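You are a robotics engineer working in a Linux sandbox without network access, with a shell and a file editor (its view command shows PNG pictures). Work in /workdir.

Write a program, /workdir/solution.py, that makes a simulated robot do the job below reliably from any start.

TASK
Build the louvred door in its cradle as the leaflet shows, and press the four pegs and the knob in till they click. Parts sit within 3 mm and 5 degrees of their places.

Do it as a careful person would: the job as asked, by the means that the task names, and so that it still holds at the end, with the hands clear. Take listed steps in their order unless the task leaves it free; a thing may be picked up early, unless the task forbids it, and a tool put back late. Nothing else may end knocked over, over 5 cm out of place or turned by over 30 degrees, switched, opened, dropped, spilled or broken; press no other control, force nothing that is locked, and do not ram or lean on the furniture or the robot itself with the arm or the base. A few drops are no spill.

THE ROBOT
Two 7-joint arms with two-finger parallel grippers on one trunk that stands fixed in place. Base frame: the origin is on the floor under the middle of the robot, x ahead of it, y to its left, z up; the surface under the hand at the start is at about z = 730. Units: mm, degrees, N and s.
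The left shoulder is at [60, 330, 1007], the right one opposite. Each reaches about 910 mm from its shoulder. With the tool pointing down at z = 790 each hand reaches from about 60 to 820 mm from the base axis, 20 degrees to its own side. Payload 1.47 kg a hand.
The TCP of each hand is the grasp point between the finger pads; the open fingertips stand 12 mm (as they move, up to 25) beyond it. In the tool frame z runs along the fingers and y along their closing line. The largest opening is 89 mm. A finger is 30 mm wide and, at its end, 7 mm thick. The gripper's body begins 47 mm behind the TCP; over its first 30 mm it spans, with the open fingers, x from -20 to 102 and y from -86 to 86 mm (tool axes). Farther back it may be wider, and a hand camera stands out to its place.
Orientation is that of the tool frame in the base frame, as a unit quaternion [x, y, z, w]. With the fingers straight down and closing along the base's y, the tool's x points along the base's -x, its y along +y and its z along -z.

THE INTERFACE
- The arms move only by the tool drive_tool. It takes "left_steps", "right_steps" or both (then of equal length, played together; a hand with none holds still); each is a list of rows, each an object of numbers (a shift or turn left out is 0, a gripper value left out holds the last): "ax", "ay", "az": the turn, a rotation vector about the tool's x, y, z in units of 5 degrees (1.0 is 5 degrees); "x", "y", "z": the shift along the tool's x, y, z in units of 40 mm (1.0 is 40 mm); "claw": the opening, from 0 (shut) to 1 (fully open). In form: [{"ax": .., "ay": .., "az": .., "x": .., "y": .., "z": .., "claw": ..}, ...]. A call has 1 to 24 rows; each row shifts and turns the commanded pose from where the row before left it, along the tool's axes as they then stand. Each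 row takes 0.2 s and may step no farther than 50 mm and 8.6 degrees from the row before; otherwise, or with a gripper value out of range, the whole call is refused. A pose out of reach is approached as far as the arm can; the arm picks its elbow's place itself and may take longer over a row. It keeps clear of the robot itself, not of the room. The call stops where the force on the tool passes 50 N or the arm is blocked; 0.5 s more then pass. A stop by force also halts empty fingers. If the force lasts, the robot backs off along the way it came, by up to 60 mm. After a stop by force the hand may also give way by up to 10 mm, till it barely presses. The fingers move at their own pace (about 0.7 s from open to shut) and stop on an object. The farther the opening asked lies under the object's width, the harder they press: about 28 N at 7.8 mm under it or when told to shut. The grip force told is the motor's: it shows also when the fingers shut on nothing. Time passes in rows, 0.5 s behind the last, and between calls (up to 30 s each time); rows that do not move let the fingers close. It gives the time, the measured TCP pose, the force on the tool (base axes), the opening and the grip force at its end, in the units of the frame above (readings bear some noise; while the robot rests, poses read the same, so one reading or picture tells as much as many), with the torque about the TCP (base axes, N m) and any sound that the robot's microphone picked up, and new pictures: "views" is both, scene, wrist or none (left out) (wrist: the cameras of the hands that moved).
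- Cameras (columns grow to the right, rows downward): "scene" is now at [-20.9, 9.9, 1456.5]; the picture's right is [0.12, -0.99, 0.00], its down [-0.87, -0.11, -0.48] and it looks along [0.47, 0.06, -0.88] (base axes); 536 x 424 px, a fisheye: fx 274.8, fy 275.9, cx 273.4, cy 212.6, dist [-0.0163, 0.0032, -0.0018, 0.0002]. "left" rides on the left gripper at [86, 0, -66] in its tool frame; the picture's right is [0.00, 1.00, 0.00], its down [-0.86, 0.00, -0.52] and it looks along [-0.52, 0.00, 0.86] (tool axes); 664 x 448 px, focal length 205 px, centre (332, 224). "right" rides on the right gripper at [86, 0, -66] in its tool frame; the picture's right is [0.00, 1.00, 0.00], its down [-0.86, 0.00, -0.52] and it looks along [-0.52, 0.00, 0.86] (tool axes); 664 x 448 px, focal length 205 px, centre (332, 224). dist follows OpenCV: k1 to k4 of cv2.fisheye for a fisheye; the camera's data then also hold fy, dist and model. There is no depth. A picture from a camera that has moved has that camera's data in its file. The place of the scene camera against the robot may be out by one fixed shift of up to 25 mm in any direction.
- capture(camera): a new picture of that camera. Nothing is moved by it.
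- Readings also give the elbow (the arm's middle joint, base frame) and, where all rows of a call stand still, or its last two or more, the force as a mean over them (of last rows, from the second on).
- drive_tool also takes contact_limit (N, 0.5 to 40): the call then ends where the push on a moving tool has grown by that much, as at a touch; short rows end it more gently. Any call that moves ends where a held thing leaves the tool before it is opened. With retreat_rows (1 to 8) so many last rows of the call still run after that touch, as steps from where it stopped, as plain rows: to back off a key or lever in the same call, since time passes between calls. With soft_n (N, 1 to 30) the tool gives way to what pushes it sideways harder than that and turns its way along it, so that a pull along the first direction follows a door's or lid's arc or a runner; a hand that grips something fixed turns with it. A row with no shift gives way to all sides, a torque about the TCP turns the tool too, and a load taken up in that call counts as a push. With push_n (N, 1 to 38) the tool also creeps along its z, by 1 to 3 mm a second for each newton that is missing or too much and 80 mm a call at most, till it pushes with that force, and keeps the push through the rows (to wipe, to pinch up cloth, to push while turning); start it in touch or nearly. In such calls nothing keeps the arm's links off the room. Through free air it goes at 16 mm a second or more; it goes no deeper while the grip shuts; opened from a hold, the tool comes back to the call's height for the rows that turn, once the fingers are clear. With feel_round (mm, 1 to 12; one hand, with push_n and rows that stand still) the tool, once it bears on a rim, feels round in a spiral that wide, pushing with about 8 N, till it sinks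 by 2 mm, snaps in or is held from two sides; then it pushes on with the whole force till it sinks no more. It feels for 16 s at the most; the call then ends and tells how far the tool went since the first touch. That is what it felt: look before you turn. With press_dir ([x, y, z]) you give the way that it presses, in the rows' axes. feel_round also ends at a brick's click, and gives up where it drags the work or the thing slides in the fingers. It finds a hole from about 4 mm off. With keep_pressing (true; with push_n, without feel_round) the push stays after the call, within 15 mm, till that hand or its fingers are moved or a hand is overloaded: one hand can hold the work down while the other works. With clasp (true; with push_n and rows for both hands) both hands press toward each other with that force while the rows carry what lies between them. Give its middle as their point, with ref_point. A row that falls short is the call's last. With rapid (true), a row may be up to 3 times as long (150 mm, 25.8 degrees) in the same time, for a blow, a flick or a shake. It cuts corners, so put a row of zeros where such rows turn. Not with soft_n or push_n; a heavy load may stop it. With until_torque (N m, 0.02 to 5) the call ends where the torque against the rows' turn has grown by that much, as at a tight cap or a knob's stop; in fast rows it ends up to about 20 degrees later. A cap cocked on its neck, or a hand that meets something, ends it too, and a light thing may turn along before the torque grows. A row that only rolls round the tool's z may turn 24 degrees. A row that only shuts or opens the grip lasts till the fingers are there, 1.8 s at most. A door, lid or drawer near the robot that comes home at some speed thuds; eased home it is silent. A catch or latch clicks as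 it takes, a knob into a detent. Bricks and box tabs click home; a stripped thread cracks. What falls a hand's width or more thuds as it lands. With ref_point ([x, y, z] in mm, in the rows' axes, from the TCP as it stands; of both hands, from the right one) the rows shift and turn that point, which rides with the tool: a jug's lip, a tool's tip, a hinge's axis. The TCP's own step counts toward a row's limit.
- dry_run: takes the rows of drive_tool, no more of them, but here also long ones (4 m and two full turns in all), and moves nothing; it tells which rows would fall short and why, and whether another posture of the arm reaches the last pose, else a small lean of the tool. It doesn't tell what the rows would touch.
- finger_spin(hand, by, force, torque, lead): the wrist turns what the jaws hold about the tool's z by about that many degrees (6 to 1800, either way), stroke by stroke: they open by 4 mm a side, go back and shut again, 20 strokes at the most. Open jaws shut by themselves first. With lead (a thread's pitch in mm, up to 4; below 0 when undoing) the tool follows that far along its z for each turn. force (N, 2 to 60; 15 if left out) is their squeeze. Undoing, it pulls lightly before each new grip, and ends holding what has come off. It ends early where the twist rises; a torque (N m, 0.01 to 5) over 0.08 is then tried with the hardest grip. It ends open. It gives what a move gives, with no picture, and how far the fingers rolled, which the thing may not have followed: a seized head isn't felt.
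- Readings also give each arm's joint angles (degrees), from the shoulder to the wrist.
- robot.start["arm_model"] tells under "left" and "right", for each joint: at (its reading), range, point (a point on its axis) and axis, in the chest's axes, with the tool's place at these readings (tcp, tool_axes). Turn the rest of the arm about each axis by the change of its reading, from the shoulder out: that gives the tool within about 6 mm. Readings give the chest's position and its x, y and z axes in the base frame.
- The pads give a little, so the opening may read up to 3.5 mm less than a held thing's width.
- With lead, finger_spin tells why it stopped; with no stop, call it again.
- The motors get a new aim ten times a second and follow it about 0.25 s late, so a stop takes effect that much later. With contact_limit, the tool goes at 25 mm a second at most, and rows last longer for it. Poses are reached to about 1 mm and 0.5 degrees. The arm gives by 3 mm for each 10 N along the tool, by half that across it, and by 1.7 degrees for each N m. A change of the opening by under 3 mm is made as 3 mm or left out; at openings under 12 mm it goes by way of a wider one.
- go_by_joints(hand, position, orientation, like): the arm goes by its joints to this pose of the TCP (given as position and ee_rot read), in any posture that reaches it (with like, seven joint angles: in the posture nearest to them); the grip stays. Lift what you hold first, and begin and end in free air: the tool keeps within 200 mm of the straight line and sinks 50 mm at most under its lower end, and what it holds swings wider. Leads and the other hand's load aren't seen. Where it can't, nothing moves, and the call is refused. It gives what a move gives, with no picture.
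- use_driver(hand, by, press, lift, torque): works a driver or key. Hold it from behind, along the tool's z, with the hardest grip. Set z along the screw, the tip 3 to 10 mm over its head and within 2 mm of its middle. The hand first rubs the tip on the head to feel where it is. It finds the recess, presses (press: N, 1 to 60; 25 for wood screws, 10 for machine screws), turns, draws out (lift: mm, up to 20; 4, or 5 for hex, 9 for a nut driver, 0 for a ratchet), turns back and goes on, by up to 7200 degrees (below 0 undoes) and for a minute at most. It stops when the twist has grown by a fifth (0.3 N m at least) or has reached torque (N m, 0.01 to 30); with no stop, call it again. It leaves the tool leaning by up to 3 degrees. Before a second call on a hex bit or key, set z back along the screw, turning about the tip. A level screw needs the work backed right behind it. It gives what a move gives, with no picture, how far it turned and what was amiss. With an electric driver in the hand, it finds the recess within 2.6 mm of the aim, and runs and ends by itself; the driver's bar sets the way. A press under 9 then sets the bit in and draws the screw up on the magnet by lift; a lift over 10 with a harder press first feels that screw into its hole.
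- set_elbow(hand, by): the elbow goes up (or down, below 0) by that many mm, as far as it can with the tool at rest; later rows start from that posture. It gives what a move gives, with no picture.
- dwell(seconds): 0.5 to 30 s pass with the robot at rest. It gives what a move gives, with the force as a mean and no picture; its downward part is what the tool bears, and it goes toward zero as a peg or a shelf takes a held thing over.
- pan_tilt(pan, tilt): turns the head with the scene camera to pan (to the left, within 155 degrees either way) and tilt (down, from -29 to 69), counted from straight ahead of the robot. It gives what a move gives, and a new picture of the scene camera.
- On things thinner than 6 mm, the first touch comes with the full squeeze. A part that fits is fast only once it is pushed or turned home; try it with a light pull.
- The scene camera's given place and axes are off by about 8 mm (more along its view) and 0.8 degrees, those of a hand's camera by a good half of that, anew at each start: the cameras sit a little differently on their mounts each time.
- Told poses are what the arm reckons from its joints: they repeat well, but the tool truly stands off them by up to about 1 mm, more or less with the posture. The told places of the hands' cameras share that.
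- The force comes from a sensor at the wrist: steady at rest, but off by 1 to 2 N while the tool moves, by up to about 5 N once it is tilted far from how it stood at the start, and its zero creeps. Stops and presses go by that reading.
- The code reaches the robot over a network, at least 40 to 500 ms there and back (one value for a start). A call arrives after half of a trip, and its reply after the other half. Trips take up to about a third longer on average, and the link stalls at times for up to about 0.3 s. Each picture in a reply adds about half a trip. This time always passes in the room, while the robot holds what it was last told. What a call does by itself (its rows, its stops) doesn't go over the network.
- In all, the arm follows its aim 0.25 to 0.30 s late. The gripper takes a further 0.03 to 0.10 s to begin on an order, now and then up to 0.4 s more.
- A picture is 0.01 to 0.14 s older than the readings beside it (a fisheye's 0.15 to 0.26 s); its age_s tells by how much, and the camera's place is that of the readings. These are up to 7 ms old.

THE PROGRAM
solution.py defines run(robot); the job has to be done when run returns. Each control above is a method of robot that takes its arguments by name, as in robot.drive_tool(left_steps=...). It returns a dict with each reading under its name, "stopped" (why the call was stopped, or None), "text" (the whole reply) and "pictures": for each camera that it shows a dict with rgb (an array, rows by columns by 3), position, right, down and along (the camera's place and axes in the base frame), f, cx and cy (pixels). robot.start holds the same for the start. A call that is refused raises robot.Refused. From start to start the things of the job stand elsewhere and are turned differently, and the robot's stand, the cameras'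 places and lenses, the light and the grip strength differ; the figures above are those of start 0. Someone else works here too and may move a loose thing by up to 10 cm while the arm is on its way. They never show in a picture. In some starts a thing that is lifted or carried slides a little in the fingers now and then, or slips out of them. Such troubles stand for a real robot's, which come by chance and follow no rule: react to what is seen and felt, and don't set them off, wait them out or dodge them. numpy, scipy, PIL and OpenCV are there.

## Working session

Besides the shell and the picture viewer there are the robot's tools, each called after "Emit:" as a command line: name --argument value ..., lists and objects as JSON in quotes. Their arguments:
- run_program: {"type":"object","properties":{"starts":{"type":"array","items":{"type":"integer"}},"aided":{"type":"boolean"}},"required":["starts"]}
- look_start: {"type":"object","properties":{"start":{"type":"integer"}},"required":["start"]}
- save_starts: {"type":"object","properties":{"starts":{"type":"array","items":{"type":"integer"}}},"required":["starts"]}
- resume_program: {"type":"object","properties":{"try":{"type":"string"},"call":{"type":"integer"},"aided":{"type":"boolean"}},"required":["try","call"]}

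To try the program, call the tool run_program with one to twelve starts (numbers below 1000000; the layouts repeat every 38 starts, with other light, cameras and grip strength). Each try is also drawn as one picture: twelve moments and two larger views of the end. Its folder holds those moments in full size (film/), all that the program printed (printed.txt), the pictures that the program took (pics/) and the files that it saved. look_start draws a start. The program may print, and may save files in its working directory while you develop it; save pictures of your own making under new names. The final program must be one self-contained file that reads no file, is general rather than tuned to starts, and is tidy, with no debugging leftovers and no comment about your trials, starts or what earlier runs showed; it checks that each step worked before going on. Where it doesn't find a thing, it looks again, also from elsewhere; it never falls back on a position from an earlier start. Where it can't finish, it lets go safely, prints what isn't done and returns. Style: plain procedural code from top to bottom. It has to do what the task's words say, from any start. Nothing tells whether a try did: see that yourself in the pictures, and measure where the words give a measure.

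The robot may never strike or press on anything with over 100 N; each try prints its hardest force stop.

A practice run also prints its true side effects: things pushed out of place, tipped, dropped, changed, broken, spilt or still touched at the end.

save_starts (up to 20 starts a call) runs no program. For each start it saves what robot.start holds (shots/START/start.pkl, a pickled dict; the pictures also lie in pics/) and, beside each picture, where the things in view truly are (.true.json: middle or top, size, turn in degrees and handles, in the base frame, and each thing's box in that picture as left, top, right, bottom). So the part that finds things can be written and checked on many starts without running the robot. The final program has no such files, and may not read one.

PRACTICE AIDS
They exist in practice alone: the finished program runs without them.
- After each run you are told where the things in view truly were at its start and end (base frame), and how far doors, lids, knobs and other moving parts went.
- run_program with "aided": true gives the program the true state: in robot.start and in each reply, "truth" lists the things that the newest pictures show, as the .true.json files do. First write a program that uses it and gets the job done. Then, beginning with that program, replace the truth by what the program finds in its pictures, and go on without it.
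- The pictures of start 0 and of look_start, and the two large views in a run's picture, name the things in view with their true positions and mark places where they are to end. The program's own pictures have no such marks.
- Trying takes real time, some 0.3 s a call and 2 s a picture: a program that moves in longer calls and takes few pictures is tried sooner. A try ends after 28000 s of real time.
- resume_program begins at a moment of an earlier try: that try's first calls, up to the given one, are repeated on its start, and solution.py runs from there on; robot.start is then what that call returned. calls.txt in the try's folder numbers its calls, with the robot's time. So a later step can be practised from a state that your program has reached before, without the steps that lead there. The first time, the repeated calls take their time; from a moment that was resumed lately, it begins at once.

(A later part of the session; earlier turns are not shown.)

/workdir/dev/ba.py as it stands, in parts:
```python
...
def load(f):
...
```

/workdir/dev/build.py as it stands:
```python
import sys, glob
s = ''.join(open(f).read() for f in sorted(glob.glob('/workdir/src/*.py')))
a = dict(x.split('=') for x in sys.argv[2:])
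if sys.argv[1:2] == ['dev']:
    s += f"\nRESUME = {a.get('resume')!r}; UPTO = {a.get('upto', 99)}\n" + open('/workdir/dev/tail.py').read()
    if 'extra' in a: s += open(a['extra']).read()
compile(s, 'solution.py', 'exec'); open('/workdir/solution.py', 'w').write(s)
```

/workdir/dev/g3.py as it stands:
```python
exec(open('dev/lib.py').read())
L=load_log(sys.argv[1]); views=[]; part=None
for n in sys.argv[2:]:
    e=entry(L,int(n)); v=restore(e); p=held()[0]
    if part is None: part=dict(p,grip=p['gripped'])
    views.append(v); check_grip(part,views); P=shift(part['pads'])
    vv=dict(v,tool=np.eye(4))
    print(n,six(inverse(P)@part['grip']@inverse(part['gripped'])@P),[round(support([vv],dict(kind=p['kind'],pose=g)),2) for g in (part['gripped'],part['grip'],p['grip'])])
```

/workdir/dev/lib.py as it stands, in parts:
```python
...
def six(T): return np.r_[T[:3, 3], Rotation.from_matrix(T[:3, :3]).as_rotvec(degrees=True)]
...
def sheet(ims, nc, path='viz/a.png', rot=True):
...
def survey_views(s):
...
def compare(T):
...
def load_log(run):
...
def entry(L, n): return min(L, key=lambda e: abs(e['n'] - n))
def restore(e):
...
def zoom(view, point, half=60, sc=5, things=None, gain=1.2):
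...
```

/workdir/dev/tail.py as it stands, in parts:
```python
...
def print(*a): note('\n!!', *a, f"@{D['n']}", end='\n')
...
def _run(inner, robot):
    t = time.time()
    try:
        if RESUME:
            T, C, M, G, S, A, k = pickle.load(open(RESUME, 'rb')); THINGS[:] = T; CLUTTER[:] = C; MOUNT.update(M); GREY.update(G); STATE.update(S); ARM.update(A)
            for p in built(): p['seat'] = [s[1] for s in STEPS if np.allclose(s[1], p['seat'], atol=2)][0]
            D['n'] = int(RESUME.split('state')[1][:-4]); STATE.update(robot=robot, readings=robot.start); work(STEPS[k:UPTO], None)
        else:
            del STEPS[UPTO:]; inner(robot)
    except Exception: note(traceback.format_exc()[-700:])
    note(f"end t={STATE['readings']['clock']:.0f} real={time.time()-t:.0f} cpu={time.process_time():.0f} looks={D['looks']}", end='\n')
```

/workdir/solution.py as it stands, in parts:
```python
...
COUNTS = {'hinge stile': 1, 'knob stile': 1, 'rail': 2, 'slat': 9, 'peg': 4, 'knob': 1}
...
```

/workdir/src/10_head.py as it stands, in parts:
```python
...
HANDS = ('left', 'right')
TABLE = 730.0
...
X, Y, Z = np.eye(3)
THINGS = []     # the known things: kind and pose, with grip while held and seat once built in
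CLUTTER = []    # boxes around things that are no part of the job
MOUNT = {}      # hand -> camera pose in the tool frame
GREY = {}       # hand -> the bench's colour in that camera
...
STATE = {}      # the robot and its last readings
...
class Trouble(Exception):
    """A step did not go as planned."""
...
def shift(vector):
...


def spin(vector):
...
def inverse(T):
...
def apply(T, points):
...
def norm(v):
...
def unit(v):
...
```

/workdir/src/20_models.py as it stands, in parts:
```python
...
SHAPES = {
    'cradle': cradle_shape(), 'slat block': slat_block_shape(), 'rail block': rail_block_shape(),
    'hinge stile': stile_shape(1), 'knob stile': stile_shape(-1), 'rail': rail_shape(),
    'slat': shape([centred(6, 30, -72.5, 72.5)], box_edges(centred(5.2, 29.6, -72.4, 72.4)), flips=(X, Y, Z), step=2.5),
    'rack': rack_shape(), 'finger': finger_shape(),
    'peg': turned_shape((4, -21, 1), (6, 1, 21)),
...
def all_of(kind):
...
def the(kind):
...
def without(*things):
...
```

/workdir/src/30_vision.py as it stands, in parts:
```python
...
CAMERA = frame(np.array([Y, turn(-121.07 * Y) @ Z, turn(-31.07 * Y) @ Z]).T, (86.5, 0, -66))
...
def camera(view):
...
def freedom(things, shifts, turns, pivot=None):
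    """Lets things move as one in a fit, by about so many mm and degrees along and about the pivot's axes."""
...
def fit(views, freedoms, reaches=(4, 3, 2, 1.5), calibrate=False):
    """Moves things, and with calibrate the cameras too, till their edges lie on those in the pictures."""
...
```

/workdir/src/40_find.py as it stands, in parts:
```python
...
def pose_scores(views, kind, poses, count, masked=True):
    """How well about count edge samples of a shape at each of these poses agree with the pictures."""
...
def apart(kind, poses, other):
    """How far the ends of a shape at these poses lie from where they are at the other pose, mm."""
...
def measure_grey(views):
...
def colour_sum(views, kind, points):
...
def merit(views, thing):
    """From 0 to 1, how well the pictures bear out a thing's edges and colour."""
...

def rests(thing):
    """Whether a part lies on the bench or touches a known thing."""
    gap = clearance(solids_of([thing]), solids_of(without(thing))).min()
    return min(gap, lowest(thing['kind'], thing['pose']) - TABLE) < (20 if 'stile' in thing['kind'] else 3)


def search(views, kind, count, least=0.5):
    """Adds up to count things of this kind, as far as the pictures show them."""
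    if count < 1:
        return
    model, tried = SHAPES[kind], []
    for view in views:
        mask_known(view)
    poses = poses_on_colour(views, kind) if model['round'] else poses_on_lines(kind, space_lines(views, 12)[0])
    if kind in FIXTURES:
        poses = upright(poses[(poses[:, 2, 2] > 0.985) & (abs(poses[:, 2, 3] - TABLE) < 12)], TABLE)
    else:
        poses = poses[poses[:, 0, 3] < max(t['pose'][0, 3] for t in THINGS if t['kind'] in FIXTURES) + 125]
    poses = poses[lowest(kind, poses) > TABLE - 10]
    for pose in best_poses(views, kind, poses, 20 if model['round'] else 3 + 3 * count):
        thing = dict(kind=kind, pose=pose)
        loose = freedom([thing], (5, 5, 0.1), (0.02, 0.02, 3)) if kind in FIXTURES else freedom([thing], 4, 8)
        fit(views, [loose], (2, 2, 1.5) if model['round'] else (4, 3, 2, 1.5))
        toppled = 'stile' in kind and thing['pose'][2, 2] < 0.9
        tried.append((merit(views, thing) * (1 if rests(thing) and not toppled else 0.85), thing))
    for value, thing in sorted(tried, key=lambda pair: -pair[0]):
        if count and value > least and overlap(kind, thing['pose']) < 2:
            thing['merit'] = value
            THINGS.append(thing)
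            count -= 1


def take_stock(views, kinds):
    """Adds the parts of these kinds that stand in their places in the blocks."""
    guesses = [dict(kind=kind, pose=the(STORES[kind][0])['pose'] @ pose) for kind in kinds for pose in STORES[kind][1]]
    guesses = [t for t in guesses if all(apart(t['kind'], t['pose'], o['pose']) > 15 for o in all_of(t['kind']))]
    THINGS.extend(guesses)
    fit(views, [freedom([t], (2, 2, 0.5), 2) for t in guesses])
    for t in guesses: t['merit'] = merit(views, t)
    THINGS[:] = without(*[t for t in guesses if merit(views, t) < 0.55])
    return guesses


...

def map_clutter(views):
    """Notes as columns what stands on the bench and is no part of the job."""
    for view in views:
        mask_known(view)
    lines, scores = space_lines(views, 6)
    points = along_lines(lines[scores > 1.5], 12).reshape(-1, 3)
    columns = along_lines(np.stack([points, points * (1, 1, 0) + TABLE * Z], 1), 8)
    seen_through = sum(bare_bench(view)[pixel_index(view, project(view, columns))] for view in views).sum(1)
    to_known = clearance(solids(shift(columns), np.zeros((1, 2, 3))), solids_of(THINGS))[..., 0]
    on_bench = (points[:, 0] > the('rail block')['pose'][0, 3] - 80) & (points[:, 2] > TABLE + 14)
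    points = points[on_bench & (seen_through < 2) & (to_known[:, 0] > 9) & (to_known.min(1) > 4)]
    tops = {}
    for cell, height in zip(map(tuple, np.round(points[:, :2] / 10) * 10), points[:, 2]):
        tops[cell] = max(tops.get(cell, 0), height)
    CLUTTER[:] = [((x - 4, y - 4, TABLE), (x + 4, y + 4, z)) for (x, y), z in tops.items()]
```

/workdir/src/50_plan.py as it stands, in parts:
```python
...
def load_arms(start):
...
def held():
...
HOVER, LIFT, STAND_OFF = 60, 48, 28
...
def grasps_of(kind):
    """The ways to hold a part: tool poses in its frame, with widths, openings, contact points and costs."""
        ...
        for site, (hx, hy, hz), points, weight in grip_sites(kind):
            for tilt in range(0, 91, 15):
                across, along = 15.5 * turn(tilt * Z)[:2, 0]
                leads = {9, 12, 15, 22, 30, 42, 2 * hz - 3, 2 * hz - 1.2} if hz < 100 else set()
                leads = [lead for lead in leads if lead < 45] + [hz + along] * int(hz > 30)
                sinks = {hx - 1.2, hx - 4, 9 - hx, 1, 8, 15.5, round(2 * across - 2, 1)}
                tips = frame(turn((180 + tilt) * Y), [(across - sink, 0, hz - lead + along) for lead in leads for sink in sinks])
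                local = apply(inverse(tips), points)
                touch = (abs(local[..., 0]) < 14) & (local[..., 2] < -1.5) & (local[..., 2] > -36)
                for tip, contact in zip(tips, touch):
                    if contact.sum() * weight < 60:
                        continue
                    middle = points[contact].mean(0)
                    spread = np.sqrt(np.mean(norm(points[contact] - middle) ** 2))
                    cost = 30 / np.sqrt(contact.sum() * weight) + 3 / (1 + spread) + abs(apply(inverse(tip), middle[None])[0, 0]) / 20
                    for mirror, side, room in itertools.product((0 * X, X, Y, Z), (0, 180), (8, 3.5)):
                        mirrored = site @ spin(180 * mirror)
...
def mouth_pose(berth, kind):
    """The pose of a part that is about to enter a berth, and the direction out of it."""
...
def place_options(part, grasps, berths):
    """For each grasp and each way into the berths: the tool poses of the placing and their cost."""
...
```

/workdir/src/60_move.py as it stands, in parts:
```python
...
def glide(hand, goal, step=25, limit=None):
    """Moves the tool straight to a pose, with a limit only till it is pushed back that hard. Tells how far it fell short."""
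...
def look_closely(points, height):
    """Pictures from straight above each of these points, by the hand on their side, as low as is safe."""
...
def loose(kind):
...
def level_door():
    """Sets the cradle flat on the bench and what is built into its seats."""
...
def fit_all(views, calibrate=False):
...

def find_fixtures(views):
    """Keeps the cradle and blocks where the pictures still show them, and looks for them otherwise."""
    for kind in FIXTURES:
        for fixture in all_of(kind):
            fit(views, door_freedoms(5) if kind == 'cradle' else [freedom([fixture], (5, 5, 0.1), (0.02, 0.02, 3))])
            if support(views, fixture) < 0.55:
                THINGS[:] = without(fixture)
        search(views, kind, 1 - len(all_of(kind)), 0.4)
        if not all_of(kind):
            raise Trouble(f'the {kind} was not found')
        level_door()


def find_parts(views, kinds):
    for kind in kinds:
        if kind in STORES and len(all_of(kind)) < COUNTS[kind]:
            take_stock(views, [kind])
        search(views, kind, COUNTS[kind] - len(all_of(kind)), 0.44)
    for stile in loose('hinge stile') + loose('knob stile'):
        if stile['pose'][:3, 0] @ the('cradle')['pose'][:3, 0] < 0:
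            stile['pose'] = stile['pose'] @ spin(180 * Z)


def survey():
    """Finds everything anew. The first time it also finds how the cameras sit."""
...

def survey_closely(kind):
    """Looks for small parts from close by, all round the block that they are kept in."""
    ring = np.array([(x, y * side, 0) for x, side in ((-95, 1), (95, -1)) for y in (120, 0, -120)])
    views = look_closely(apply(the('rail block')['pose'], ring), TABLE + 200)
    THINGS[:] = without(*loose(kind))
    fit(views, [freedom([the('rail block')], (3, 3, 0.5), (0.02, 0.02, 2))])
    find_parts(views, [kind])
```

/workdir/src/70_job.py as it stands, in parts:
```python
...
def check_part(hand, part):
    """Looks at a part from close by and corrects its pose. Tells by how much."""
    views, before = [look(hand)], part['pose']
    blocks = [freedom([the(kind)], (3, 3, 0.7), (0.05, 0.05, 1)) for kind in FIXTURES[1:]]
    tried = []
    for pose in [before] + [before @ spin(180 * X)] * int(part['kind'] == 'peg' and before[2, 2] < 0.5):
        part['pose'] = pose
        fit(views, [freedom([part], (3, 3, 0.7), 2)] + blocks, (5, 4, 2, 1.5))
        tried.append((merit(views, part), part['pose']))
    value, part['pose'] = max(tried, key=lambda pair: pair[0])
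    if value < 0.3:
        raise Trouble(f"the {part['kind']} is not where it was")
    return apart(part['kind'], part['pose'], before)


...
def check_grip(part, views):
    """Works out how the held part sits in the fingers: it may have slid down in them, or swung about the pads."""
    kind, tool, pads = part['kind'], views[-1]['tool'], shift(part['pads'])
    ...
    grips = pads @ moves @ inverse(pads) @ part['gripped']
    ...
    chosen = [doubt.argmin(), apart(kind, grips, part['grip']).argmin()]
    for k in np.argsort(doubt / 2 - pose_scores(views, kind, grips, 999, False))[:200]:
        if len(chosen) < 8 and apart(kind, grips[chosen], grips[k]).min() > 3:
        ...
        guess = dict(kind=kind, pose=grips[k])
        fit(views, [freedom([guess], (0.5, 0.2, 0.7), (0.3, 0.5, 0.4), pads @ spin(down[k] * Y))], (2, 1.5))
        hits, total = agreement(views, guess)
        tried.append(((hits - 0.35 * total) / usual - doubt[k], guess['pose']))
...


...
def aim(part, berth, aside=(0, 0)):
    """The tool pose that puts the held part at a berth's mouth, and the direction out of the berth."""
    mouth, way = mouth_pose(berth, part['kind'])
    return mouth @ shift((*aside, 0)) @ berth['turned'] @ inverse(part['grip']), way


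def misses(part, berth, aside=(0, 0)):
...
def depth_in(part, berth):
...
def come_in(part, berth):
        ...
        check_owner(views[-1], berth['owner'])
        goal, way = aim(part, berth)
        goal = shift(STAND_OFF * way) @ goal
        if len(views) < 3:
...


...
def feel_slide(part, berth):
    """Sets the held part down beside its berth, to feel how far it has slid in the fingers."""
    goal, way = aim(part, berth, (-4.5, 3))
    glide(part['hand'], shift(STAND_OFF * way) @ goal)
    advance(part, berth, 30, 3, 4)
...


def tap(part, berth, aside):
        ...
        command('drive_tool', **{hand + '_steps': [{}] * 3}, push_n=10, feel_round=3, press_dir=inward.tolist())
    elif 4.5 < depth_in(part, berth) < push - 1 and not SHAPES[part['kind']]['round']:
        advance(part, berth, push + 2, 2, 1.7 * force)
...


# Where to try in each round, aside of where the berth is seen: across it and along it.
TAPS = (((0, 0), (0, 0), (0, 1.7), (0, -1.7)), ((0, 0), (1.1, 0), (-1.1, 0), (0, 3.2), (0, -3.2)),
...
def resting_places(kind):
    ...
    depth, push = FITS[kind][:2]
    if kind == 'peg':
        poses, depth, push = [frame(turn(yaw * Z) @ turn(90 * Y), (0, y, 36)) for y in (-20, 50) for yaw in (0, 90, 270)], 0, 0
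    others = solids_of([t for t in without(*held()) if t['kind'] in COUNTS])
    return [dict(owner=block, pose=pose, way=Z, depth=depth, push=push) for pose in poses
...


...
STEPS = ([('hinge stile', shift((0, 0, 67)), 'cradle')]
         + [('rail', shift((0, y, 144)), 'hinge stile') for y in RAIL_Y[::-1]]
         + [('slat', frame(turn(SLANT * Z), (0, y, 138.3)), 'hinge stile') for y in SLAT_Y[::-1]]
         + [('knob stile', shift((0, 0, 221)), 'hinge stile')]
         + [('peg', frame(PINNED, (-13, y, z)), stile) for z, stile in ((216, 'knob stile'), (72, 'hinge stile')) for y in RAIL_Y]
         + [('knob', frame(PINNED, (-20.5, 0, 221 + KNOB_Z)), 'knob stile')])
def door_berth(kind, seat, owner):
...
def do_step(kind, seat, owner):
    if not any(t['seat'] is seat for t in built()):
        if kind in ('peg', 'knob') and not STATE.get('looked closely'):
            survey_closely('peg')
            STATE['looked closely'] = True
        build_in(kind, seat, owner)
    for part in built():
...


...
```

View /workdir/viz/a.png

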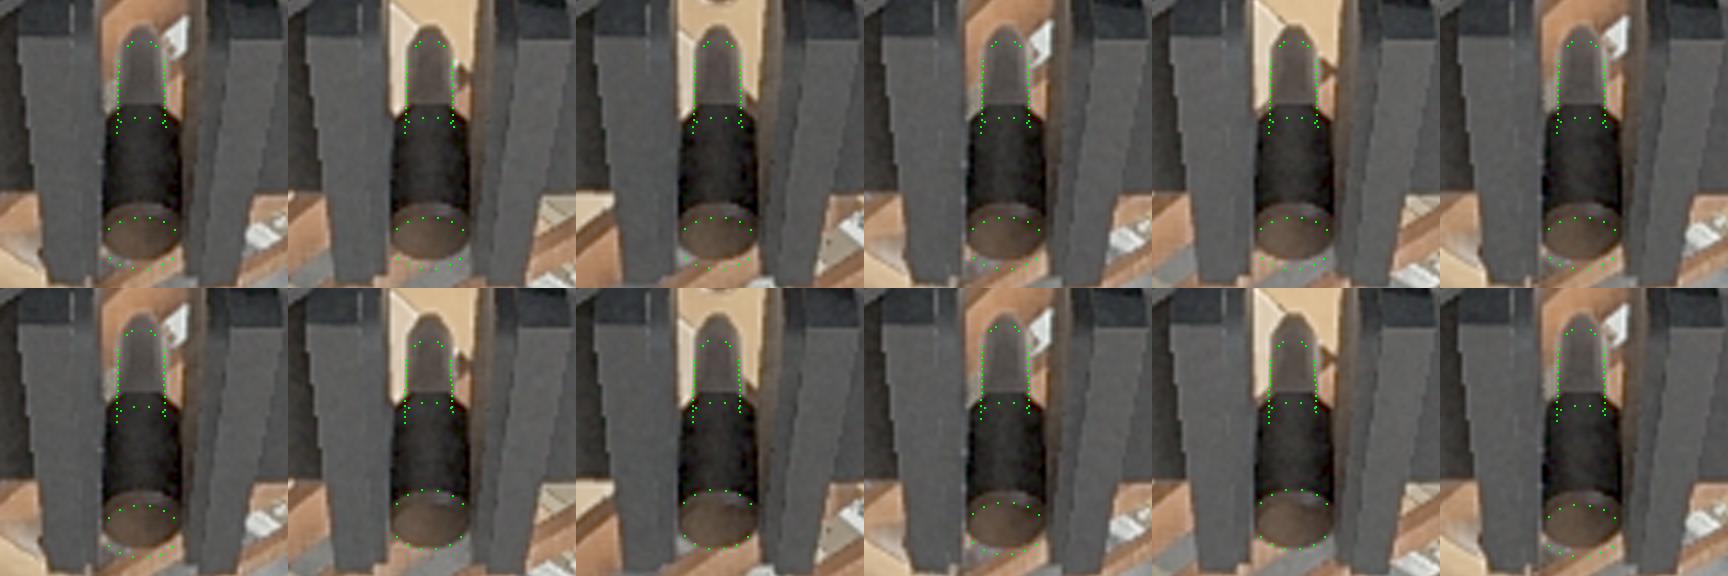

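```bash
cd /workdir; python - <<'EOF'
s=open('src/70_job.py').read()
s=s.replace("""        fit(views, [freedom([guess], (0.5, 0.2, 0.7), (0.3, 0.5, 0.4), pads @ spin(down[k] * Y))], (2, 1.5))
""","""        fit(views, [freedom([guess], (0.8, 0.2, 0.6), (0.3, 0.5, 0.4), pads)], (2.5, 1.5) if kind == 'slat' else (5, 4, 2, 1.5))
""")
s=s.replace("pose_scores(views, kind, grips, 999, False)","pose_scores(views, kind, grips, 200, False)")
a=s.index("    tried = []\n    for pose in [before]"); b=s.index("    if value < 0.3:")
s=s[:a]+"""    fit(views, [freedom([part], (3, 3, 0.7), 2)] + blocks, (5, 4, 2, 1.5))
    if part['kind'] == 'peg':
        turn_right_way(views, part)
"""+s[b:].replace("    if value < 0.3:","    if merit(views, part) < 0.3:",1)
s=s.replace('''    mouth, way = mouth_pose(berth, part['kind'])
    return mouth @ shift((*aside, 0)) @ berth['turned'] @ inverse(part['grip']), way''','''    mouth, way = mouth_pose(berth, part['kind'])
    goal = mouth @ berth['turned'] @ inverse(part['grip'])
    along_pads = unit(np.cross(way, goal[:3, 1] + 0.01 * goal[:3, 0]))
    return shift(aside[0] * np.cross(along_pads, way) + aside[1] * along_pads) @ goal, way''')
s=s.replace('''    goal, way = aim(part, berth, (-4.5, 3))
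    glide(part['hand'], shift(STAND_OFF * way) @ goal)''','''    goal, way = aim(part, berth)
    glide(part['hand'], shift(STAND_OFF * way - 5 * berth['owner']['pose'][:3, 0]) @ goal)''')
s=s.replace("""    elif 4.5 < depth_in(part, berth) < push - 1 and not SHAPES[part['kind']]['round']:""","""    elif 5 < depth_in(part, berth) < push - 1:""")
s=s.replace("aside of where the berth is seen: across it and along it.","aside of where the berth is seen: across the pads and along them, where the part may have swung.")
open('src/70_job.py','w').write(s)
s=open('src/50_plan.py').read()
s=s.replace("(local[..., 2] < -1.5)","(local[..., 2] < (-4 if model['round'] else -2.5))")
open('src/50_plan.py','w').write(s)
s=open('src/40_find.py').read()
s=s.replace('''def rests(thing):''','''def turn_right_way(views, peg):
    """Turns a lying peg's pose end for end if the pictures show its colour to be wider at the tip than at the head."""
    wider = 0
    for view in views:
        aside = unit(np.cross(apply(inverse(peg['pose']), camera(view)[None, :3, 3])[0], Z))
        points = np.array([z * Z + r * aside for z in range(4, 17, 2) for r in (-5.5, -4.5, 4.5, 5.5)])
        wider += colour_sum([view], 'peg', apply(peg['pose'], points)).sum() - colour_sum([view], 'peg', apply(peg['pose'], -points)).sum()
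    if wider < -1 and peg['pose'][2, 2] < 0.5:
        peg['pose'] = peg['pose'] @ spin(180 * X)
        fit(views, [freedom([peg], (3, 3, 0.7), 2)], (3, 2, 1.5))
    return wider


def rests(thing):''')
open('src/40_find.py','w').write(s)
EOF
python dev/g3.py 026 537 539 541;python dev/g3.py 025 397 399 401; cat > dev/v4.py <<'EOF'
exec(open('dev/lib.py').read())
L=load_log('026')
for n in (390,437,501,505,525,528):
    v=restore(entry(L,n)); p=sorted(all_of('peg'),key=lambda t:norm(t['pose'][:3,3]-apply(v['tool'],80*Z[None])[0]))[0]
    b=p['pose']; fit([v],[freedom([p],(3,3,.7),2)],(5,4,2,1.5)); m=merit([v],p); w=turn_right_way([v],p); print(n,round(m,2),round(w,1),round(merit([v],p),2),apart('peg',b,p['pose']).round())
EOF
python dev/v4.py; cat > dev/s1.py <<'EOF'
# offline survey on logged views: python dev/s1.py RUN:tag ...
exec(open('dev/lib.py').read())
_ts=take_stock
def take_stock(views,kinds):
    g=_ts(views,kinds); out={}
    for t in g: out.setdefault(t['kind'],[]).append(int(100*t['merit']))
    print('  stock',{k:sorted(v) if k!='slat' else (min(v),max(v)) for k,v in out.items()},end='')
def park(): pass
class R: pass
for a in sys.argv[1:]:
    THINGS.clear(); GREY.clear(); t0=time.time()
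    if '_' in a:
        L=[e for e in load_log(a) if e['tag']=='survey'][:12]; s=int(a.split('start')[1]); views=[restore(e) for e in L]; truth=L[-1]['truth']; THINGS.clear(); GREY.clear()
        R.start=pickle.load(open(f'shots/{s}/start.pkl','rb'))
    else:
        s=int(a); views,op,L=survey_views(s); R.start=pickle.load(open(f'shots/{s}/start.pkl','rb')); truth=L[-1][1].get('truth') or []
    MOUNT.update({h:CAMERA for h in HANDS}); STATE['robot']=R
    look_over_bench=lambda sc: views
    print(a,end=' ')
    try: survey()
    except Trouble as e: print(e)
    print('\n    ',{k:[int(100*merit(views,t)) for t in all_of(k)] for k in ('cradle','hinge stile','knob stile','rail','peg','knob')}, compare(truth)[0], f'{time.time()-t0:.0f}s')
EOF
(python dev/s1.py 0 1 6 7 15 17 022_start2 022_start3 > /tmp/a.txt 2>&1 & python dev/s1.py 18 19 23 30 33 35 022_start4 022_start8 > /tmp/b.txt 2>&1; wait); cat /tmp/a.txt /tmp/b.txt | sed "s/'//g"
```

```text
537 [-1.49  0.03 -0.91 -0.    0.08 -0.08] [np.float64(0.42), np.float64(0.62), np.float64(0.42)]
539 [-1.62  0.04 -1.11 -0.    0.02 -0.09] [np.float64(0.39), np.float64(0.64), np.float64(0.41)]
541 [-1.55  0.06 -1.21 -0.   -0.01 -0.05] [np.float64(0.46), np.float64(0.7), np.float64(0.58)]
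397 [ 0.34  0.03  0.08 -0.02  0.19 -0.02] [np.float64(0.5), np.float64(0.55), np.float64(0.53)]
399 [ 0.4   0.07  0.   -0.03  0.22 -0.02] [np.float64(0.46), np.float64(0.43), np.float64(0.3)]
401 [ 0.38  0.21  0.   -0.03  0.41  0.  ] [np.float64(0.47), np.float64(0.53), np.float64(0.28)]
390 0.73 13.4 0.73 1.0
437 0.64 4.2 0.64 1.0
501 0.55 11.6 0.55 1.0
505 0.67 -4.5 0.58 43.0
525 0.56 -5.5 0.81 42.0
528 0.8 10.0 0.8 1.0
0   stock {slat: (84, 90), rail: [12, 79], peg: [0, 1, 2, 59], knob: [67]}  stock {rail: [13]}  stock {peg: [0, 1, 2]}
     {cradle: [87], hinge stile: [77], knob stile: [85], rail: [79, 77], peg: [59, 65, 60, 51], knob: [73]} [] 24s
1   stock {slat: (77, 86), rail: [68, 77], peg: [0, 0, 0, 71], knob: [58]}  stock {peg: [0, 0, 0]}
     {cradle: [83], hinge stile: [73], knob stile: [83], rail: [70, 77], peg: [71, 67], knob: [59]} [peg[476.0, -281.0, 736.0]t90 d=207.0] 22s
6   stock {slat: (78, 87), rail: [10, 78], peg: [0, 1, 62, 65], knob: [49]}  stock {rail: [10]}  stock {peg: [0, 1]}  stock {knob: [52]}
     {cradle: [86], hinge stile: [74], knob stile: [92], rail: [79, 80], peg: [59, 60, 56, 52], knob: []} [] 29s
7   stock {slat: (81, 90), rail: [9, 72], peg: [0, 1, 1, 69], knob: [57]}  stock {rail: [10]}  stock {peg: [0, 1, 1]}
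     {cradle: [86], hinge stile: [70], knob stile: [69], rail: [72, 79], peg: [68, 66], knob: [66]} [peg[381.0, -244.0, 736.0]t90 d=125.1, peg[490.0, -125.0, 759.0]t3 d=69.4] 22s
15   stock {slat: (82, 89), rail: [12, 80], peg: [1, 64, 69, 69], knob: [63]}  stock {rail: [12]}  stock {peg: [1]}
     {cradle: [85], hinge stile: [77], knob stile: [83], rail: [80, 83], peg: [64, 70, 70, 52], knob: [67]} [] 24s
17   stock {slat: (83, 87), rail: [14, 82], peg: [1, 2, 72, 72], knob: [59]}  stock {rail: [13]}  stock {peg: [1, 3]}
     {cradle: [85], hinge stile: [74], knob stile: [88], rail: [82, 85], peg: [72, 72, 66], knob: [64]} [peg[521.0, 32.0, 736.0]t90 d=138.4] 23s
022_start2 the rail block was not found

     {cradle: [58], hinge stile: [], knob stile: [], rail: [], peg: [], knob: []} [hinge stile[326.0, 221.0, 763.0]t90 d=999.0, knob stile[258.0, 232.0, 763.0]t90 d=999.0, rail[340.0, -120.0, 820.0]t0 d=999.0, rail[340.0, -200.0, 820.0]t0 d=999.0, slat[428.0, -113.0, 808.0]t0 d=999.0, slat[433.0, -172.0, 808.0]t0 d=999.0, slat[437.0, -232.0, 808.0]t0 d=999.0, slat[498.0, -107.0, 808.0]t0 d=999.0, slat[503.0, -167.0, 808.0]t0 d=999.0, slat[507.0, -227.0, 808.0]t0 d=999.0, slat[568.0, -102.0, 808.0]t0 d=999.0, slat[573.0, -162.0, 808.0]t0 d=999.0, slat[577.0, -222.0, 808.0]t0 d=999.0, peg[226.0, -175.0, 736.0]t90 d=999.0, peg[270.0, -122.0, 759.0]t0 d=999.0, peg[270.0, -160.0, 759.0]t0 d=999.0] 7s
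022_start3 the rail block was not found

     {cradle: [56], hinge stile: [], knob stile: [], rail: [], peg: [], knob: []} [hinge stile[312.0, 210.0, 763.0]t90 d=999.0, knob stile[245.0, 205.0, 763.0]t90 d=999.0, rail[340.0, -120.0, 820.0]t0 d=999.0, rail[340.0, -200.0, 820.0]t0 d=999.0, slat[442.0, -132.0, 808.0]t0 d=999.0, slat[440.0, -192.0, 808.0]t0 d=999.0, slat[438.0, -252.0, 808.0]t0 d=999.0, slat[512.0, -135.0, 808.0]t0 d=999.0, slat[510.0, -195.0, 808.0]t0 d=999.0, slat[508.0, -255.0, 808.0]t0 d=999.0, slat[582.0, -137.0, 808.0]t0 d=999.0, slat[580.0, -197.0, 808.0]t0 d=999.0, slat[578.0, -257.0, 808.0]t0 d=999.0, peg[228.0, -251.0, 736.0]t90 d=999.0, peg[378.0, -79.0, 736.0]t90 d=999.0, peg[273.0, -273.0, 736.0]t90 d=999.0] 5s
18 the slat block was not found

     {cradle: [51], hinge stile: [], knob stile: [], rail: [], peg: [], knob: []} [hinge stile[429.0, 150.0, 763.0]t90 d=999.0, knob stile[361.0, 143.0, 763.0]t90 d=999.0, rail[440.0, -120.0, 820.0]t0 d=999.0, rail[378.0, -308.0, 764.0]t69 d=999.0, slat[532.0, -94.0, 808.0]t0 d=999.0, slat[535.0, -154.0, 808.0]t0 d=999.0, slat[537.0, -214.0, 808.0]t0 d=999.0, slat[602.0, -91.0, 808.0]t0 d=999.0, slat[605.0, -151.0, 808.0]t0 d=999.0, slat[607.0, -211.0, 808.0]t0 d=999.0, slat[672.0, -88.0, 808.0]t0 d=999.0, slat[675.0, -148.0, 808.0]t0 d=999.0, slat[677.0, -208.0, 808.0]t0 d=999.0, peg[338.0, -260.0, 736.0]t90 d=999.0, peg[370.0, -122.0, 759.0]t0 d=999.0, peg[370.0, -160.0, 759.0]t0 d=999.0] 8s
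19   stock {slat: (50, 91), rail: [11, 12], peg: [0, 0, 62, 65], knob: [55]}  stock {rail: [11, 12]}  stock {slat: (54, 54)}  stock {peg: [0, 0]}
     {cradle: [87], hinge stile: [77], knob stile: [86], rail: [78, 77], peg: [62, 64, 70], knob: [58]} [slat[538.0, -201.0, 809.0]t3 d=59.0, peg[476.0, -306.0, 736.0]t90 d=104.4] 27s
23   stock {slat: (75, 89), rail: [6, 72], peg: [0, 0, 0, 74], knob: [67]}  stock {rail: [7]}  stock {peg: [0, 0, 0]}
     {cradle: [79], hinge stile: [72], knob stile: [83], rail: [73, 78], peg: [74, 57, 50], knob: [71]} [] 24s
30   stock {slat: (76, 90), rail: [10, 77], peg: [0, 0, 69, 78], knob: [58]}  stock {rail: [10]}  stock {peg: [0, 0]}
     {cradle: [85], hinge stile: [76], knob stile: [90], rail: [77, 76], peg: [68, 78, 64], knob: [63]} [] 23s
33 the rail block was not found

     {cradle: [55], hinge stile: [], knob stile: [], rail: [], peg: [], knob: []} [hinge stile[372.0, 273.0, 763.0]t90 d=999.0, knob stile[304.0, 280.0, 763.0]t90 d=999.0, rail[390.0, -20.0, 820.0]t0 d=999.0, rail[390.0, -100.0, 820.0]t0 d=999.0, slat[492.0, -10.0, 808.0]t0 d=999.0, slat[491.0, -70.0, 808.0]t0 d=999.0, slat[491.0, -130.0, 808.0]t0 d=999.0, slat[562.0, -10.0, 808.0]t0 d=999.0, slat[561.0, -70.0, 808.0]t0 d=999.0, slat[561.0, -130.0, 808.0]t0 d=999.0, slat[632.0, -11.0, 808.0]t0 d=999.0, slat[631.0, -71.0, 808.0]t0 d=999.0, slat[631.0, -131.0, 808.0]t0 d=999.0, peg[320.0, 16.0, 759.0]t0 d=999.0, peg[426.0, -34.0, 736.0]t90 d=999.0, peg[405.0, -172.0, 736.0]t90 d=999.0] 5s
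35   stock {slat: (76, 82), rail: [67, 76], peg: [0, 0, 0, 71], knob: [59]}  stock {peg: [0, 0, 0]}
     {cradle: [83], hinge stile: [75], knob stile: [81], rail: [68, 77], peg: [71, 60, 49], knob: [62]} [peg[408.0, -286.0, 736.0]t90 d=98.8] 21s
022_start4   stock {slat: (73, 86), rail: [72, 75], peg: [0, 0, 0, 1], knob: [57]}  stock {peg: [0, 0, 0, 0]}
     {cradle: [82], hinge stile: [76], knob stile: [91], rail: [77, 72], peg: [59, 53, 53, 49], knob: [65]} [] 21s
022_start8   stock {slat: (84, 90), rail: [78, 81], peg: [0, 0, 0, 63], knob: [62]}  stock {peg: [0, 0, 1]}
     {cradle: [86], hinge stile: [77], knob stile: [92], rail: [78, 81], peg: [62, 62], knob: [68]} [peg[232.0, -219.0, 736.0]t90 d=48.8, peg[273.0, -286.0, 736.0]t90 d=90.2] 24s
```

```bash
cd /workdir; python - <<'EOF'
s=open('src/60_move.py').read()
s=s.replace('''def find_fixtures(views):
    """Keeps the cradle and blocks where the pictures still show them, and looks for them otherwise."""''','''def find_fixtures(views, calibration=None):
    """Keeps the cradle and blocks where the pictures still show them, and looks for them otherwise."""''')
s=s.replace("search(views, kind, 1 - len(all_of(kind)), 0.4)","search(views, kind, 1 - len(all_of(kind)), 0.3)")
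s=s.replace("""            raise Trouble(f'the {kind} was not found')
        level_door()
""","""            raise Trouble(f'the {kind} was not found')
        level_door()
        if calibration:
            fit_all(calibration, calibrate=True)
""")
s=s.replace("""    find_fixtures(views)
    if first:
        fit_all(views + opened, calibrate=True)
        measure_grey(views)""","""    find_fixtures(views, first and views + opened)
    if first:
        measure_grey(views)""")
s=s.replace("COUNTS[kind] - len(all_of(kind)), 0.44)","COUNTS[kind] - len(all_of(kind)), 0.42)")
s=s.replace("    map_clutter(views)\n","    map_clutter(views)\n    STATE['looked closely'] = False\n")
a=s.index('def survey_closely')
s=s[:a]+'''def survey_closely(kind):
    """Looks for small parts from close by: round their block, and then farther afield while none is found."""
    ring = np.array([(x, y * side, 0) for x, side in ((-1, 1), (1, -1)) for y in (1, 0, -1)])
    block, cradle = the('rail block')['pose'], the('cradle')['pose']
    THINGS[:] = without(*loose(kind))
    for points in (apply(block, ring * (95, 120, 0)), apply(cradle, ring * (45, 150, 0) - 130 * X),
                   apply(block, ring * (45, 170, 0) + 220 * X), apply(cradle, ring * (45, 150, 0) - 260 * X)):
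        views = look_closely(points, TABLE + 200)
        level_door()
        fit_all(views)
        find_parts(views, [kind])
        if loose(kind):
            break
    STATE['looked closely'] = True
'''
open('src/60_move.py','w').write(s)
s=open('src/40_find.py').read()
s=s.replace("if merit(views, t) < 0.55]","if merit(views, t) < 0.42]")
s=s.replace("""        fit(views, [freedom([peg], (3, 3, 0.7), 2)], (3, 2, 1.5))
    return wider
""","""        fit(views, [freedom([peg], (3, 3, 0.7), 2)], (3, 2, 1.5))
""")
s=s.replace("""        toppled = 'stile' in kind""","""        if kind == 'peg':
            turn_right_way(views, thing)
        toppled = 'stile' in kind""")
open('src/40_find.py','w').write(s)
s=open('src/70_job.py').read()
s=s.replace("""        if kind in ('peg', 'knob') and not STATE.get('looked closely'):
            survey_closely('peg')
            STATE['looked closely'] = True
""","""        if SHAPES[kind]['round'] and (not loose(kind) or kind == 'peg' and not STATE['looked closely']):
            survey_closely(kind)
""")
open('src/70_job.py','w').write(s)
s=open('dev/s1.py').read()
s=s.replace("    print('  stock'","    if len(kinds)>1: print('  stock'").replace("compare(truth)[0],","str(compare(truth)[0])[:150],")
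open('dev/s1.py','w').write(s)
EOF
sed -i "s/STATE.update(S)/STATE.update({'looked closely': False, **S})/" dev/tail.py
(python dev/s1.py 18 33 6 022_start2 022_start5 > /tmp/a.txt 2>&1 & python dev/s1.py 19 022_start3 022_start9 022_start0 022_start1 > /tmp/b.txt 2>&1; wait); cat /tmp/a.txt /tmp/b.txt | sed "s/'//g"; python dev/build.py dev resume=/workdir/runs/025_start1/state370.pkl
```

```text
18   stock {slat: (76, 92), rail: [10, 83], peg: [0, 61, 67, 71], knob: [35]}
     {cradle: [87], hinge stile: [77], knob stile: [83], rail: [83, 78], peg: [62, 67, 72], knob: [51]} [peg[338.0, -260.0, 736.0]t90 d=73.1] 26s
33   stock {slat: (76, 85), rail: [71, 76], peg: [0, 0, 0, 69], knob: [60]}
     {cradle: [82], hinge stile: [75], knob stile: [79], rail: [76, 72], peg: [69, 55, 54], knob: [67]} [peg[405.0, -172.0, 736.0]t90 d=2.4] 25s
6   stock {slat: (78, 87), rail: [10, 78], peg: [0, 0, 62, 64], knob: [50]}
     {cradle: [86], hinge stile: [74], knob stile: [92], rail: [79, 80], peg: [58, 60, 55, 53], knob: [55]} [] 26s
022_start2   stock {slat: (74, 84), rail: [72, 72], peg: [0, 0, 64, 64], knob: [64]}
     {cradle: [84], hinge stile: [77], knob stile: [90], rail: [74, 72], peg: [64, 65], knob: [67]} [peg[226.0, -175.0, 736.0]t90 d=51.4] 21s
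022_start5   stock {slat: (79, 89), rail: [77, 81], peg: [0, 65, 69, 73], knob: [66]}
     {cradle: [87], hinge stile: [75], knob stile: [85], rail: [81, 78], peg: [73, 67, 68], knob: [66]} [peg[479.0, 5.0, 736.0]t90 d=114.1] 20s
19   stock {slat: (49, 91), rail: [10, 12], peg: [0, 0, 62, 65], knob: [56]}
     {cradle: [87], hinge stile: [77], knob stile: [86], rail: [78], peg: [62, 64, 48], knob: [59]} [rail[504.0, -229.0, 810.0]t23 d=205.2, peg[476.0, -306.0, 736.0]t90 d=103.5] 26s
022_start3   stock {slat: (73, 80), rail: [72, 73], peg: [0, 0, 0, 0], knob: [59]}
     {cradle: [83], hinge stile: [75], knob stile: [87], rail: [73, 73], peg: [58], knob: [65]} [peg[228.0, -251.0, 736.0]t90 d=227.7, peg[273.0, -273.0, 736.0]t90 d=220.1] 24s
022_start9   stock {slat: (81, 86), rail: [75, 77], peg: [0, 0, 0, 1], knob: [61]}
     {cradle: [84], hinge stile: [72], knob stile: [78], rail: [77, 76], peg: [], knob: [70]} [peg[431.0, -35.0, 736.0]t90 d=999.0, peg[285.0, -17.0, 736.0]t90 d=999.0, peg[387.0, -186.0, 736.0]t90 d=999.0] 22s
022_start0   stock {slat: (84, 89), rail: [12, 79], peg: [0, 1, 2, 61], knob: [67]}
     {cradle: [87], hinge stile: [76], knob stile: [86], rail: [80, 77], peg: [61, 65, 60], knob: [74]} [] 23s
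022_start1   stock {slat: (77, 87), rail: [71, 78], peg: [0, 0, 0, 71], knob: [57]}
     {cradle: [83], hinge stile: [73], knob stile: [82], rail: [72, 79], peg: [71, 67], knob: [59]} [peg[476.0, -281.0, 736.0]t90 d=207.0] 20s
```

Emit:
resume_program --try "025_start1" --call 370 --aided true

```text
start 1: the program ran to its end; ended at 654 s after 16 calls; force stops 0; side effects: none; picture: runs/027_start1/film.png
truly, at the start (base frame, mm): hinge stile middle [482.0, 220.0, 763.0], turned -82.0 degrees; knob stile middle [415.0, 211.0, 763.0], turned -82.0 degrees; tenoned rail middle [490.0, -120.0, 820.0], turned -90.0 degrees; tenoned rail middle [490.0, -200.0, 820.0], turned -90.0 degrees; louvre slat middle [580.0, -105.0, 808.0], turned -90.0 degrees; louvre slat middle [580.0, -165.0, 808.0], turned -90.0 degrees; louvre slat middle [580.0, -225.0, 808.0], turned -90.0 degrees; louvre slat middle [650.0, -105.0, 808.0], turned -90.0 degrees; louvre slat middle [650.0, -165.0, 808.0], turned -90.0 degrees; louvre slat middle [650.0, -225.0, 808.0], turned -90.0 degrees; louvre slat middle [720.0, -105.0, 808.0], turned -90.0 degrees; louvre slat middle [720.0, -165.0, 808.0], turned -90.0 degrees; louvre slat middle [720.0, -225.0, 808.0], turned -90.0 degrees; walnut peg middle [420.0, -84.0, 759.0], turned 90.0 degrees; walnut peg middle [513.0, -49.0, 736.0], turned -42.0 degrees; walnut peg middle [476.0, -281.0, 736.0], turned 137.0 degrees
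truly, at the end (base frame, mm): hinge stile middle [595.0, 161.0, 797.0], turned -90.0 degrees; knob stile middle [594.0, 161.0, 951.0], turned -90.0 degrees; tenoned rail middle [594.0, 311.0, 874.0], turned -90.0 degrees; tenoned rail middle [595.0, 11.0, 874.0], turned -90.0 degrees; louvre slat middle [595.0, 273.0, 868.0], turned 125.0 degrees; louvre slat middle [595.0, 189.0, 868.0], turned 125.0 degrees; louvre slat middle [595.0, 105.0, 868.0], turned -55.0 degrees; louvre slat middle [594.0, 245.0, 868.0], turned -55.0 degrees; louvre slat middle [594.0, 161.0, 868.0], turned -55.0 degrees; louvre slat middle [595.0, 77.0, 868.0], turned -55.0 degrees; louvre slat middle [595.0, 217.0, 868.0], turned -55.0 degrees; louvre slat middle [595.0, 133.0, 868.0], turned -55.0 degrees; louvre slat middle [595.0, 49.0, 868.0], turned -55.0 degrees; walnut peg middle [420.0, -84.0, 759.0], turned 90.0 degrees; walnut peg middle [513.0, -49.0, 736.0], turned -42.0 degrees; white knob middle [420.0, -236.0, 766.0], turned 90.0 degrees
```

```bash
cd /workdir; cat $(ls -d runs/* | tail -1)/out.txt
```

```text
13 peg@370 close  [54, 70, 66, 59] ind, seat, owner)
    ~~~~~~~~^^^^^^^^^^^^^^^^^^^
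  File "solution.py", line 1671, in build_in
    plan = direct = best_plan(parts, berths)
                    ~~~~~~~~~^^^^^^^^^^^^^^^
  File "solution.py", line 1657, in best_plan
    plans += filter(None, [plan_transfer(part, berths)])
                           ~~~~~~~~~~~~~^^^^^^^^^^^^^^
  File "solution.py", line 1123, in plan_transfer
    grasps = grasps_of(part['kind'])
  File "solution.py", line 1020, in grasps_of
    touch = (abs(local[..., 0]) < 14) & (local[..., 2] < (-4 if model['round'] else -2.5)) & (local[..., 2] > -36)
                                                                ^^^^^
NameError: name 'model' is not defined
 end t=654 real=46 cpu=3 looks=6
```

```bash
cd /workdir; sed -i "s/(-4 if model\['round'\] else -2.5)/(-4 if SHAPES[kind]['round'] else -2.5)/" src/50_plan.py; python - <<'EOF'
exec(open('dev/lib.py').read())
print({k:len(grasps_of(k)['cost']) for k in COUNTS})
EOF
python dev/build.py dev resume=/workdir/runs/025_start1/state370.pkl; python -m pyflakes solution.py 2>&1 | head -5
```

```text
{'hinge stile': 264, 'knob stile': 264, 'rail': 12822, 'slat': 5056, 'peg': 2456, 'knob': 1712}
python3.13: No module named pyflakes
```

Emit:
resume_program --try "025_start1" --call 370 --aided true

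```text
start 1: the program ran to its end; ended at 1005 s after 193 calls; force stops 0; side effects: none; picture: runs/028_start1/film.png
truly, at the start (base frame, mm): hinge stile middle [482.0, 220.0, 763.0], turned -82.0 degrees; knob stile middle [415.0, 211.0, 763.0], turned -82.0 degrees; tenoned rail middle [490.0, -120.0, 820.0], turned -90.0 degrees; tenoned rail middle [490.0, -200.0, 820.0], turned -90.0 degrees; louvre slat middle [580.0, -105.0, 808.0], turned -90.0 degrees; louvre slat middle [580.0, -165.0, 808.0], turned -90.0 degrees; louvre slat middle [580.0, -225.0, 808.0], turned -90.0 degrees; louvre slat middle [650.0, -105.0, 808.0], turned -90.0 degrees; louvre slat middle [650.0, -165.0, 808.0], turned -90.0 degrees; louvre slat middle [650.0, -225.0, 808.0], turned -90.0 degrees; louvre slat middle [720.0, -105.0, 808.0], turned -90.0 degrees; louvre slat middle [720.0, -165.0, 808.0], turned -90.0 degrees; louvre slat middle [720.0, -225.0, 808.0], turned -90.0 degrees; walnut peg middle [420.0, -84.0, 759.0], turned 90.0 degrees; walnut peg middle [513.0, -49.0, 736.0], turned -42.0 degrees; walnut peg middle [476.0, -281.0, 736.0], turned 137.0 degrees
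truly, at the end (base frame, mm): hinge stile middle [595.0, 161.0, 797.0], turned -90.0 degrees; knob stile middle [595.0, 161.0, 951.0], turned -90.0 degrees; tenoned rail middle [595.0, 311.0, 874.0], turned -90.0 degrees; tenoned rail middle [595.0, 11.0, 874.0], turned -90.0 degrees; louvre slat middle [595.0, 272.0, 868.0], turned 125.0 degrees; louvre slat middle [595.0, 189.0, 868.0], turned 125.0 degrees; louvre slat middle [595.0, 105.0, 868.0], turned -55.0 degrees; louvre slat middle [595.0, 245.0, 868.0], turned -55.0 degrees; louvre slat middle [595.0, 161.0, 868.0], turned -55.0 degrees; louvre slat middle [595.0, 77.0, 868.0], turned -55.0 degrees; louvre slat middle [595.0, 216.0, 868.0], turned -55.0 degrees; louvre slat middle [595.0, 133.0, 868.0], turned -55.0 degrees; louvre slat middle [595.0, 48.0, 868.0], turned -55.0 degrees; walnut peg middle [582.0, 11.0, 946.0], turned -90.0 degrees; walnut peg middle [572.0, 310.0, 945.0], turned 115.0 degrees; walnut peg middle [476.0, -281.0, 736.0], turned 137.0 degrees
```

```bash
cd /workdir; cat $(ls -d runs/* | tail -1)/out.txt
```

```text
13 peg@370 close  [56, 72, 67, 62] | R c9 w12 t30>60 d1.0 m72@389 g12.2 s38@395 ~(-1.1 -0.2 11.8) T(-0.4 0.3 14.5) p12.2 m74@407 | press p9.6 m83@411 <heard: snap> R t0 w65.2 t=719
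14 peg@417 | L c12 w12 t0>0 d1.7 m79@423 g12.2 ~(0.4 0.1 6.0) T(0.2 0.2 13.6) m19@444 
!! peg: the peg is not in its seat @444
survey t=839 cpu=9 cradle(594.6 160.7) peg:2
14 peg@481 close peg:3 [69, 62] | R c14 w12 t2>45 d1.2 m55@499 g12.2 | R c14 w12 t1>45 d1.9 m57@512 g11.9 | R c15 w12 t3>45 d1.4 m59@525 g11.9 | R c15 w12 t3>45 d1.5 m61@538 g11.9 | R c15 w12 t3>45 d0.8 m53@551 g11.9 
!! peg: no peg could be brought to its seat @561

!! Not done: peg, peg, peg, knob @561
end t=1005 real=582 cpu=46 looks=47
```

```bash
cd /workdir; sed -n '/^436 /,/^444 /p' runs/028*/cmd.txt | cut -c1-80; cat > dev/v4.py <<'EOF'
exec(open('dev/lib.py').read())
L=load_log('028'); ims=[]
for n in (407,411,444):
    v=restore(entry(L,n)); c=apply(the('cradle')['pose'],np.array([[-25,-150 if n<440 else 150,216.]]))[0]
    ims.append(zoom(v,c,50,4,None,gain=1.5))
v=restore(entry(L,505)); p=held()[0]; print(entry(L,505)['n'],six(p['gripped']))
sheet(ims,3)
st=pickle.load(open('shots/1/start.pkl','rb')); load_arms(st); STATE['readings']=dict(st); CLUTTER[:]=pickle.load(open('runs/028_start1/state481.pkl','rb'))[1]
level_door(); b=[door_berth(*STEPS[14])]
grasp = dict(tool=inverse(p['grip'])[None], width=np.array([p['width']]), contact=np.zeros((1, 3)))
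print(place_options(p,grasp,b)[1], [(t['pose'][:3,3].round(),'seat' in t) for t in all_of('peg')])
EOF
python dev/v4.py
```

```text
436 759 dr l (512.1 313.9 964.8) w12.2 f(-0.8 -0.1 -0.4) 6 
437 760 dr l (512.1 314.0 964.9) w12.2 f(-0.7 -0.1 -0.5)  
438 763 dr l (532.9 312.6 965.8) w12.2 f(-0.7 -0.1 -0.4) 5 
439 764 dr l (536.3 312.7 965.8) w12.2 f(-0.6 -0.2 -0.5) 5 
440 766 dr l (546.2 313.2 966.2) w12.2 f(-0.7 0.0 -0.2) 4.5 stopped in row 7 (le
441 768 dr l (553.8 313.3 966.0) w12.2 f(-0.6 0.4 -0.5) 7.6499999999999995 stopp
442 769 dr l (553.8 313.3 966.1) w18.0 f(-0.3 0.1 -0.2)  
443 771 dr l (553.9 321.9 1025.2) w18.0 f(-0.6 0.0 -0.1)  
444 772 dr l (553.9 321.8 1024.8) w18.0 f(-0.6 -0.1 -0.2)  
505 [-21.65  -0.    18.39 -57.1   76.41 -56.96]
[[2.39 3.01  inf  inf  inf  inf  inf  inf  inf  inf  inf  inf  inf  inf  inf  inf 3.51 1.81 1.13 0.89 0.94 1.11 1.41 1.84]] [(array([580.,  11., 946.]), True), (array([ 475., -280.,  737.]), False), (array([ 504., -266.,  784.]), False)]
```

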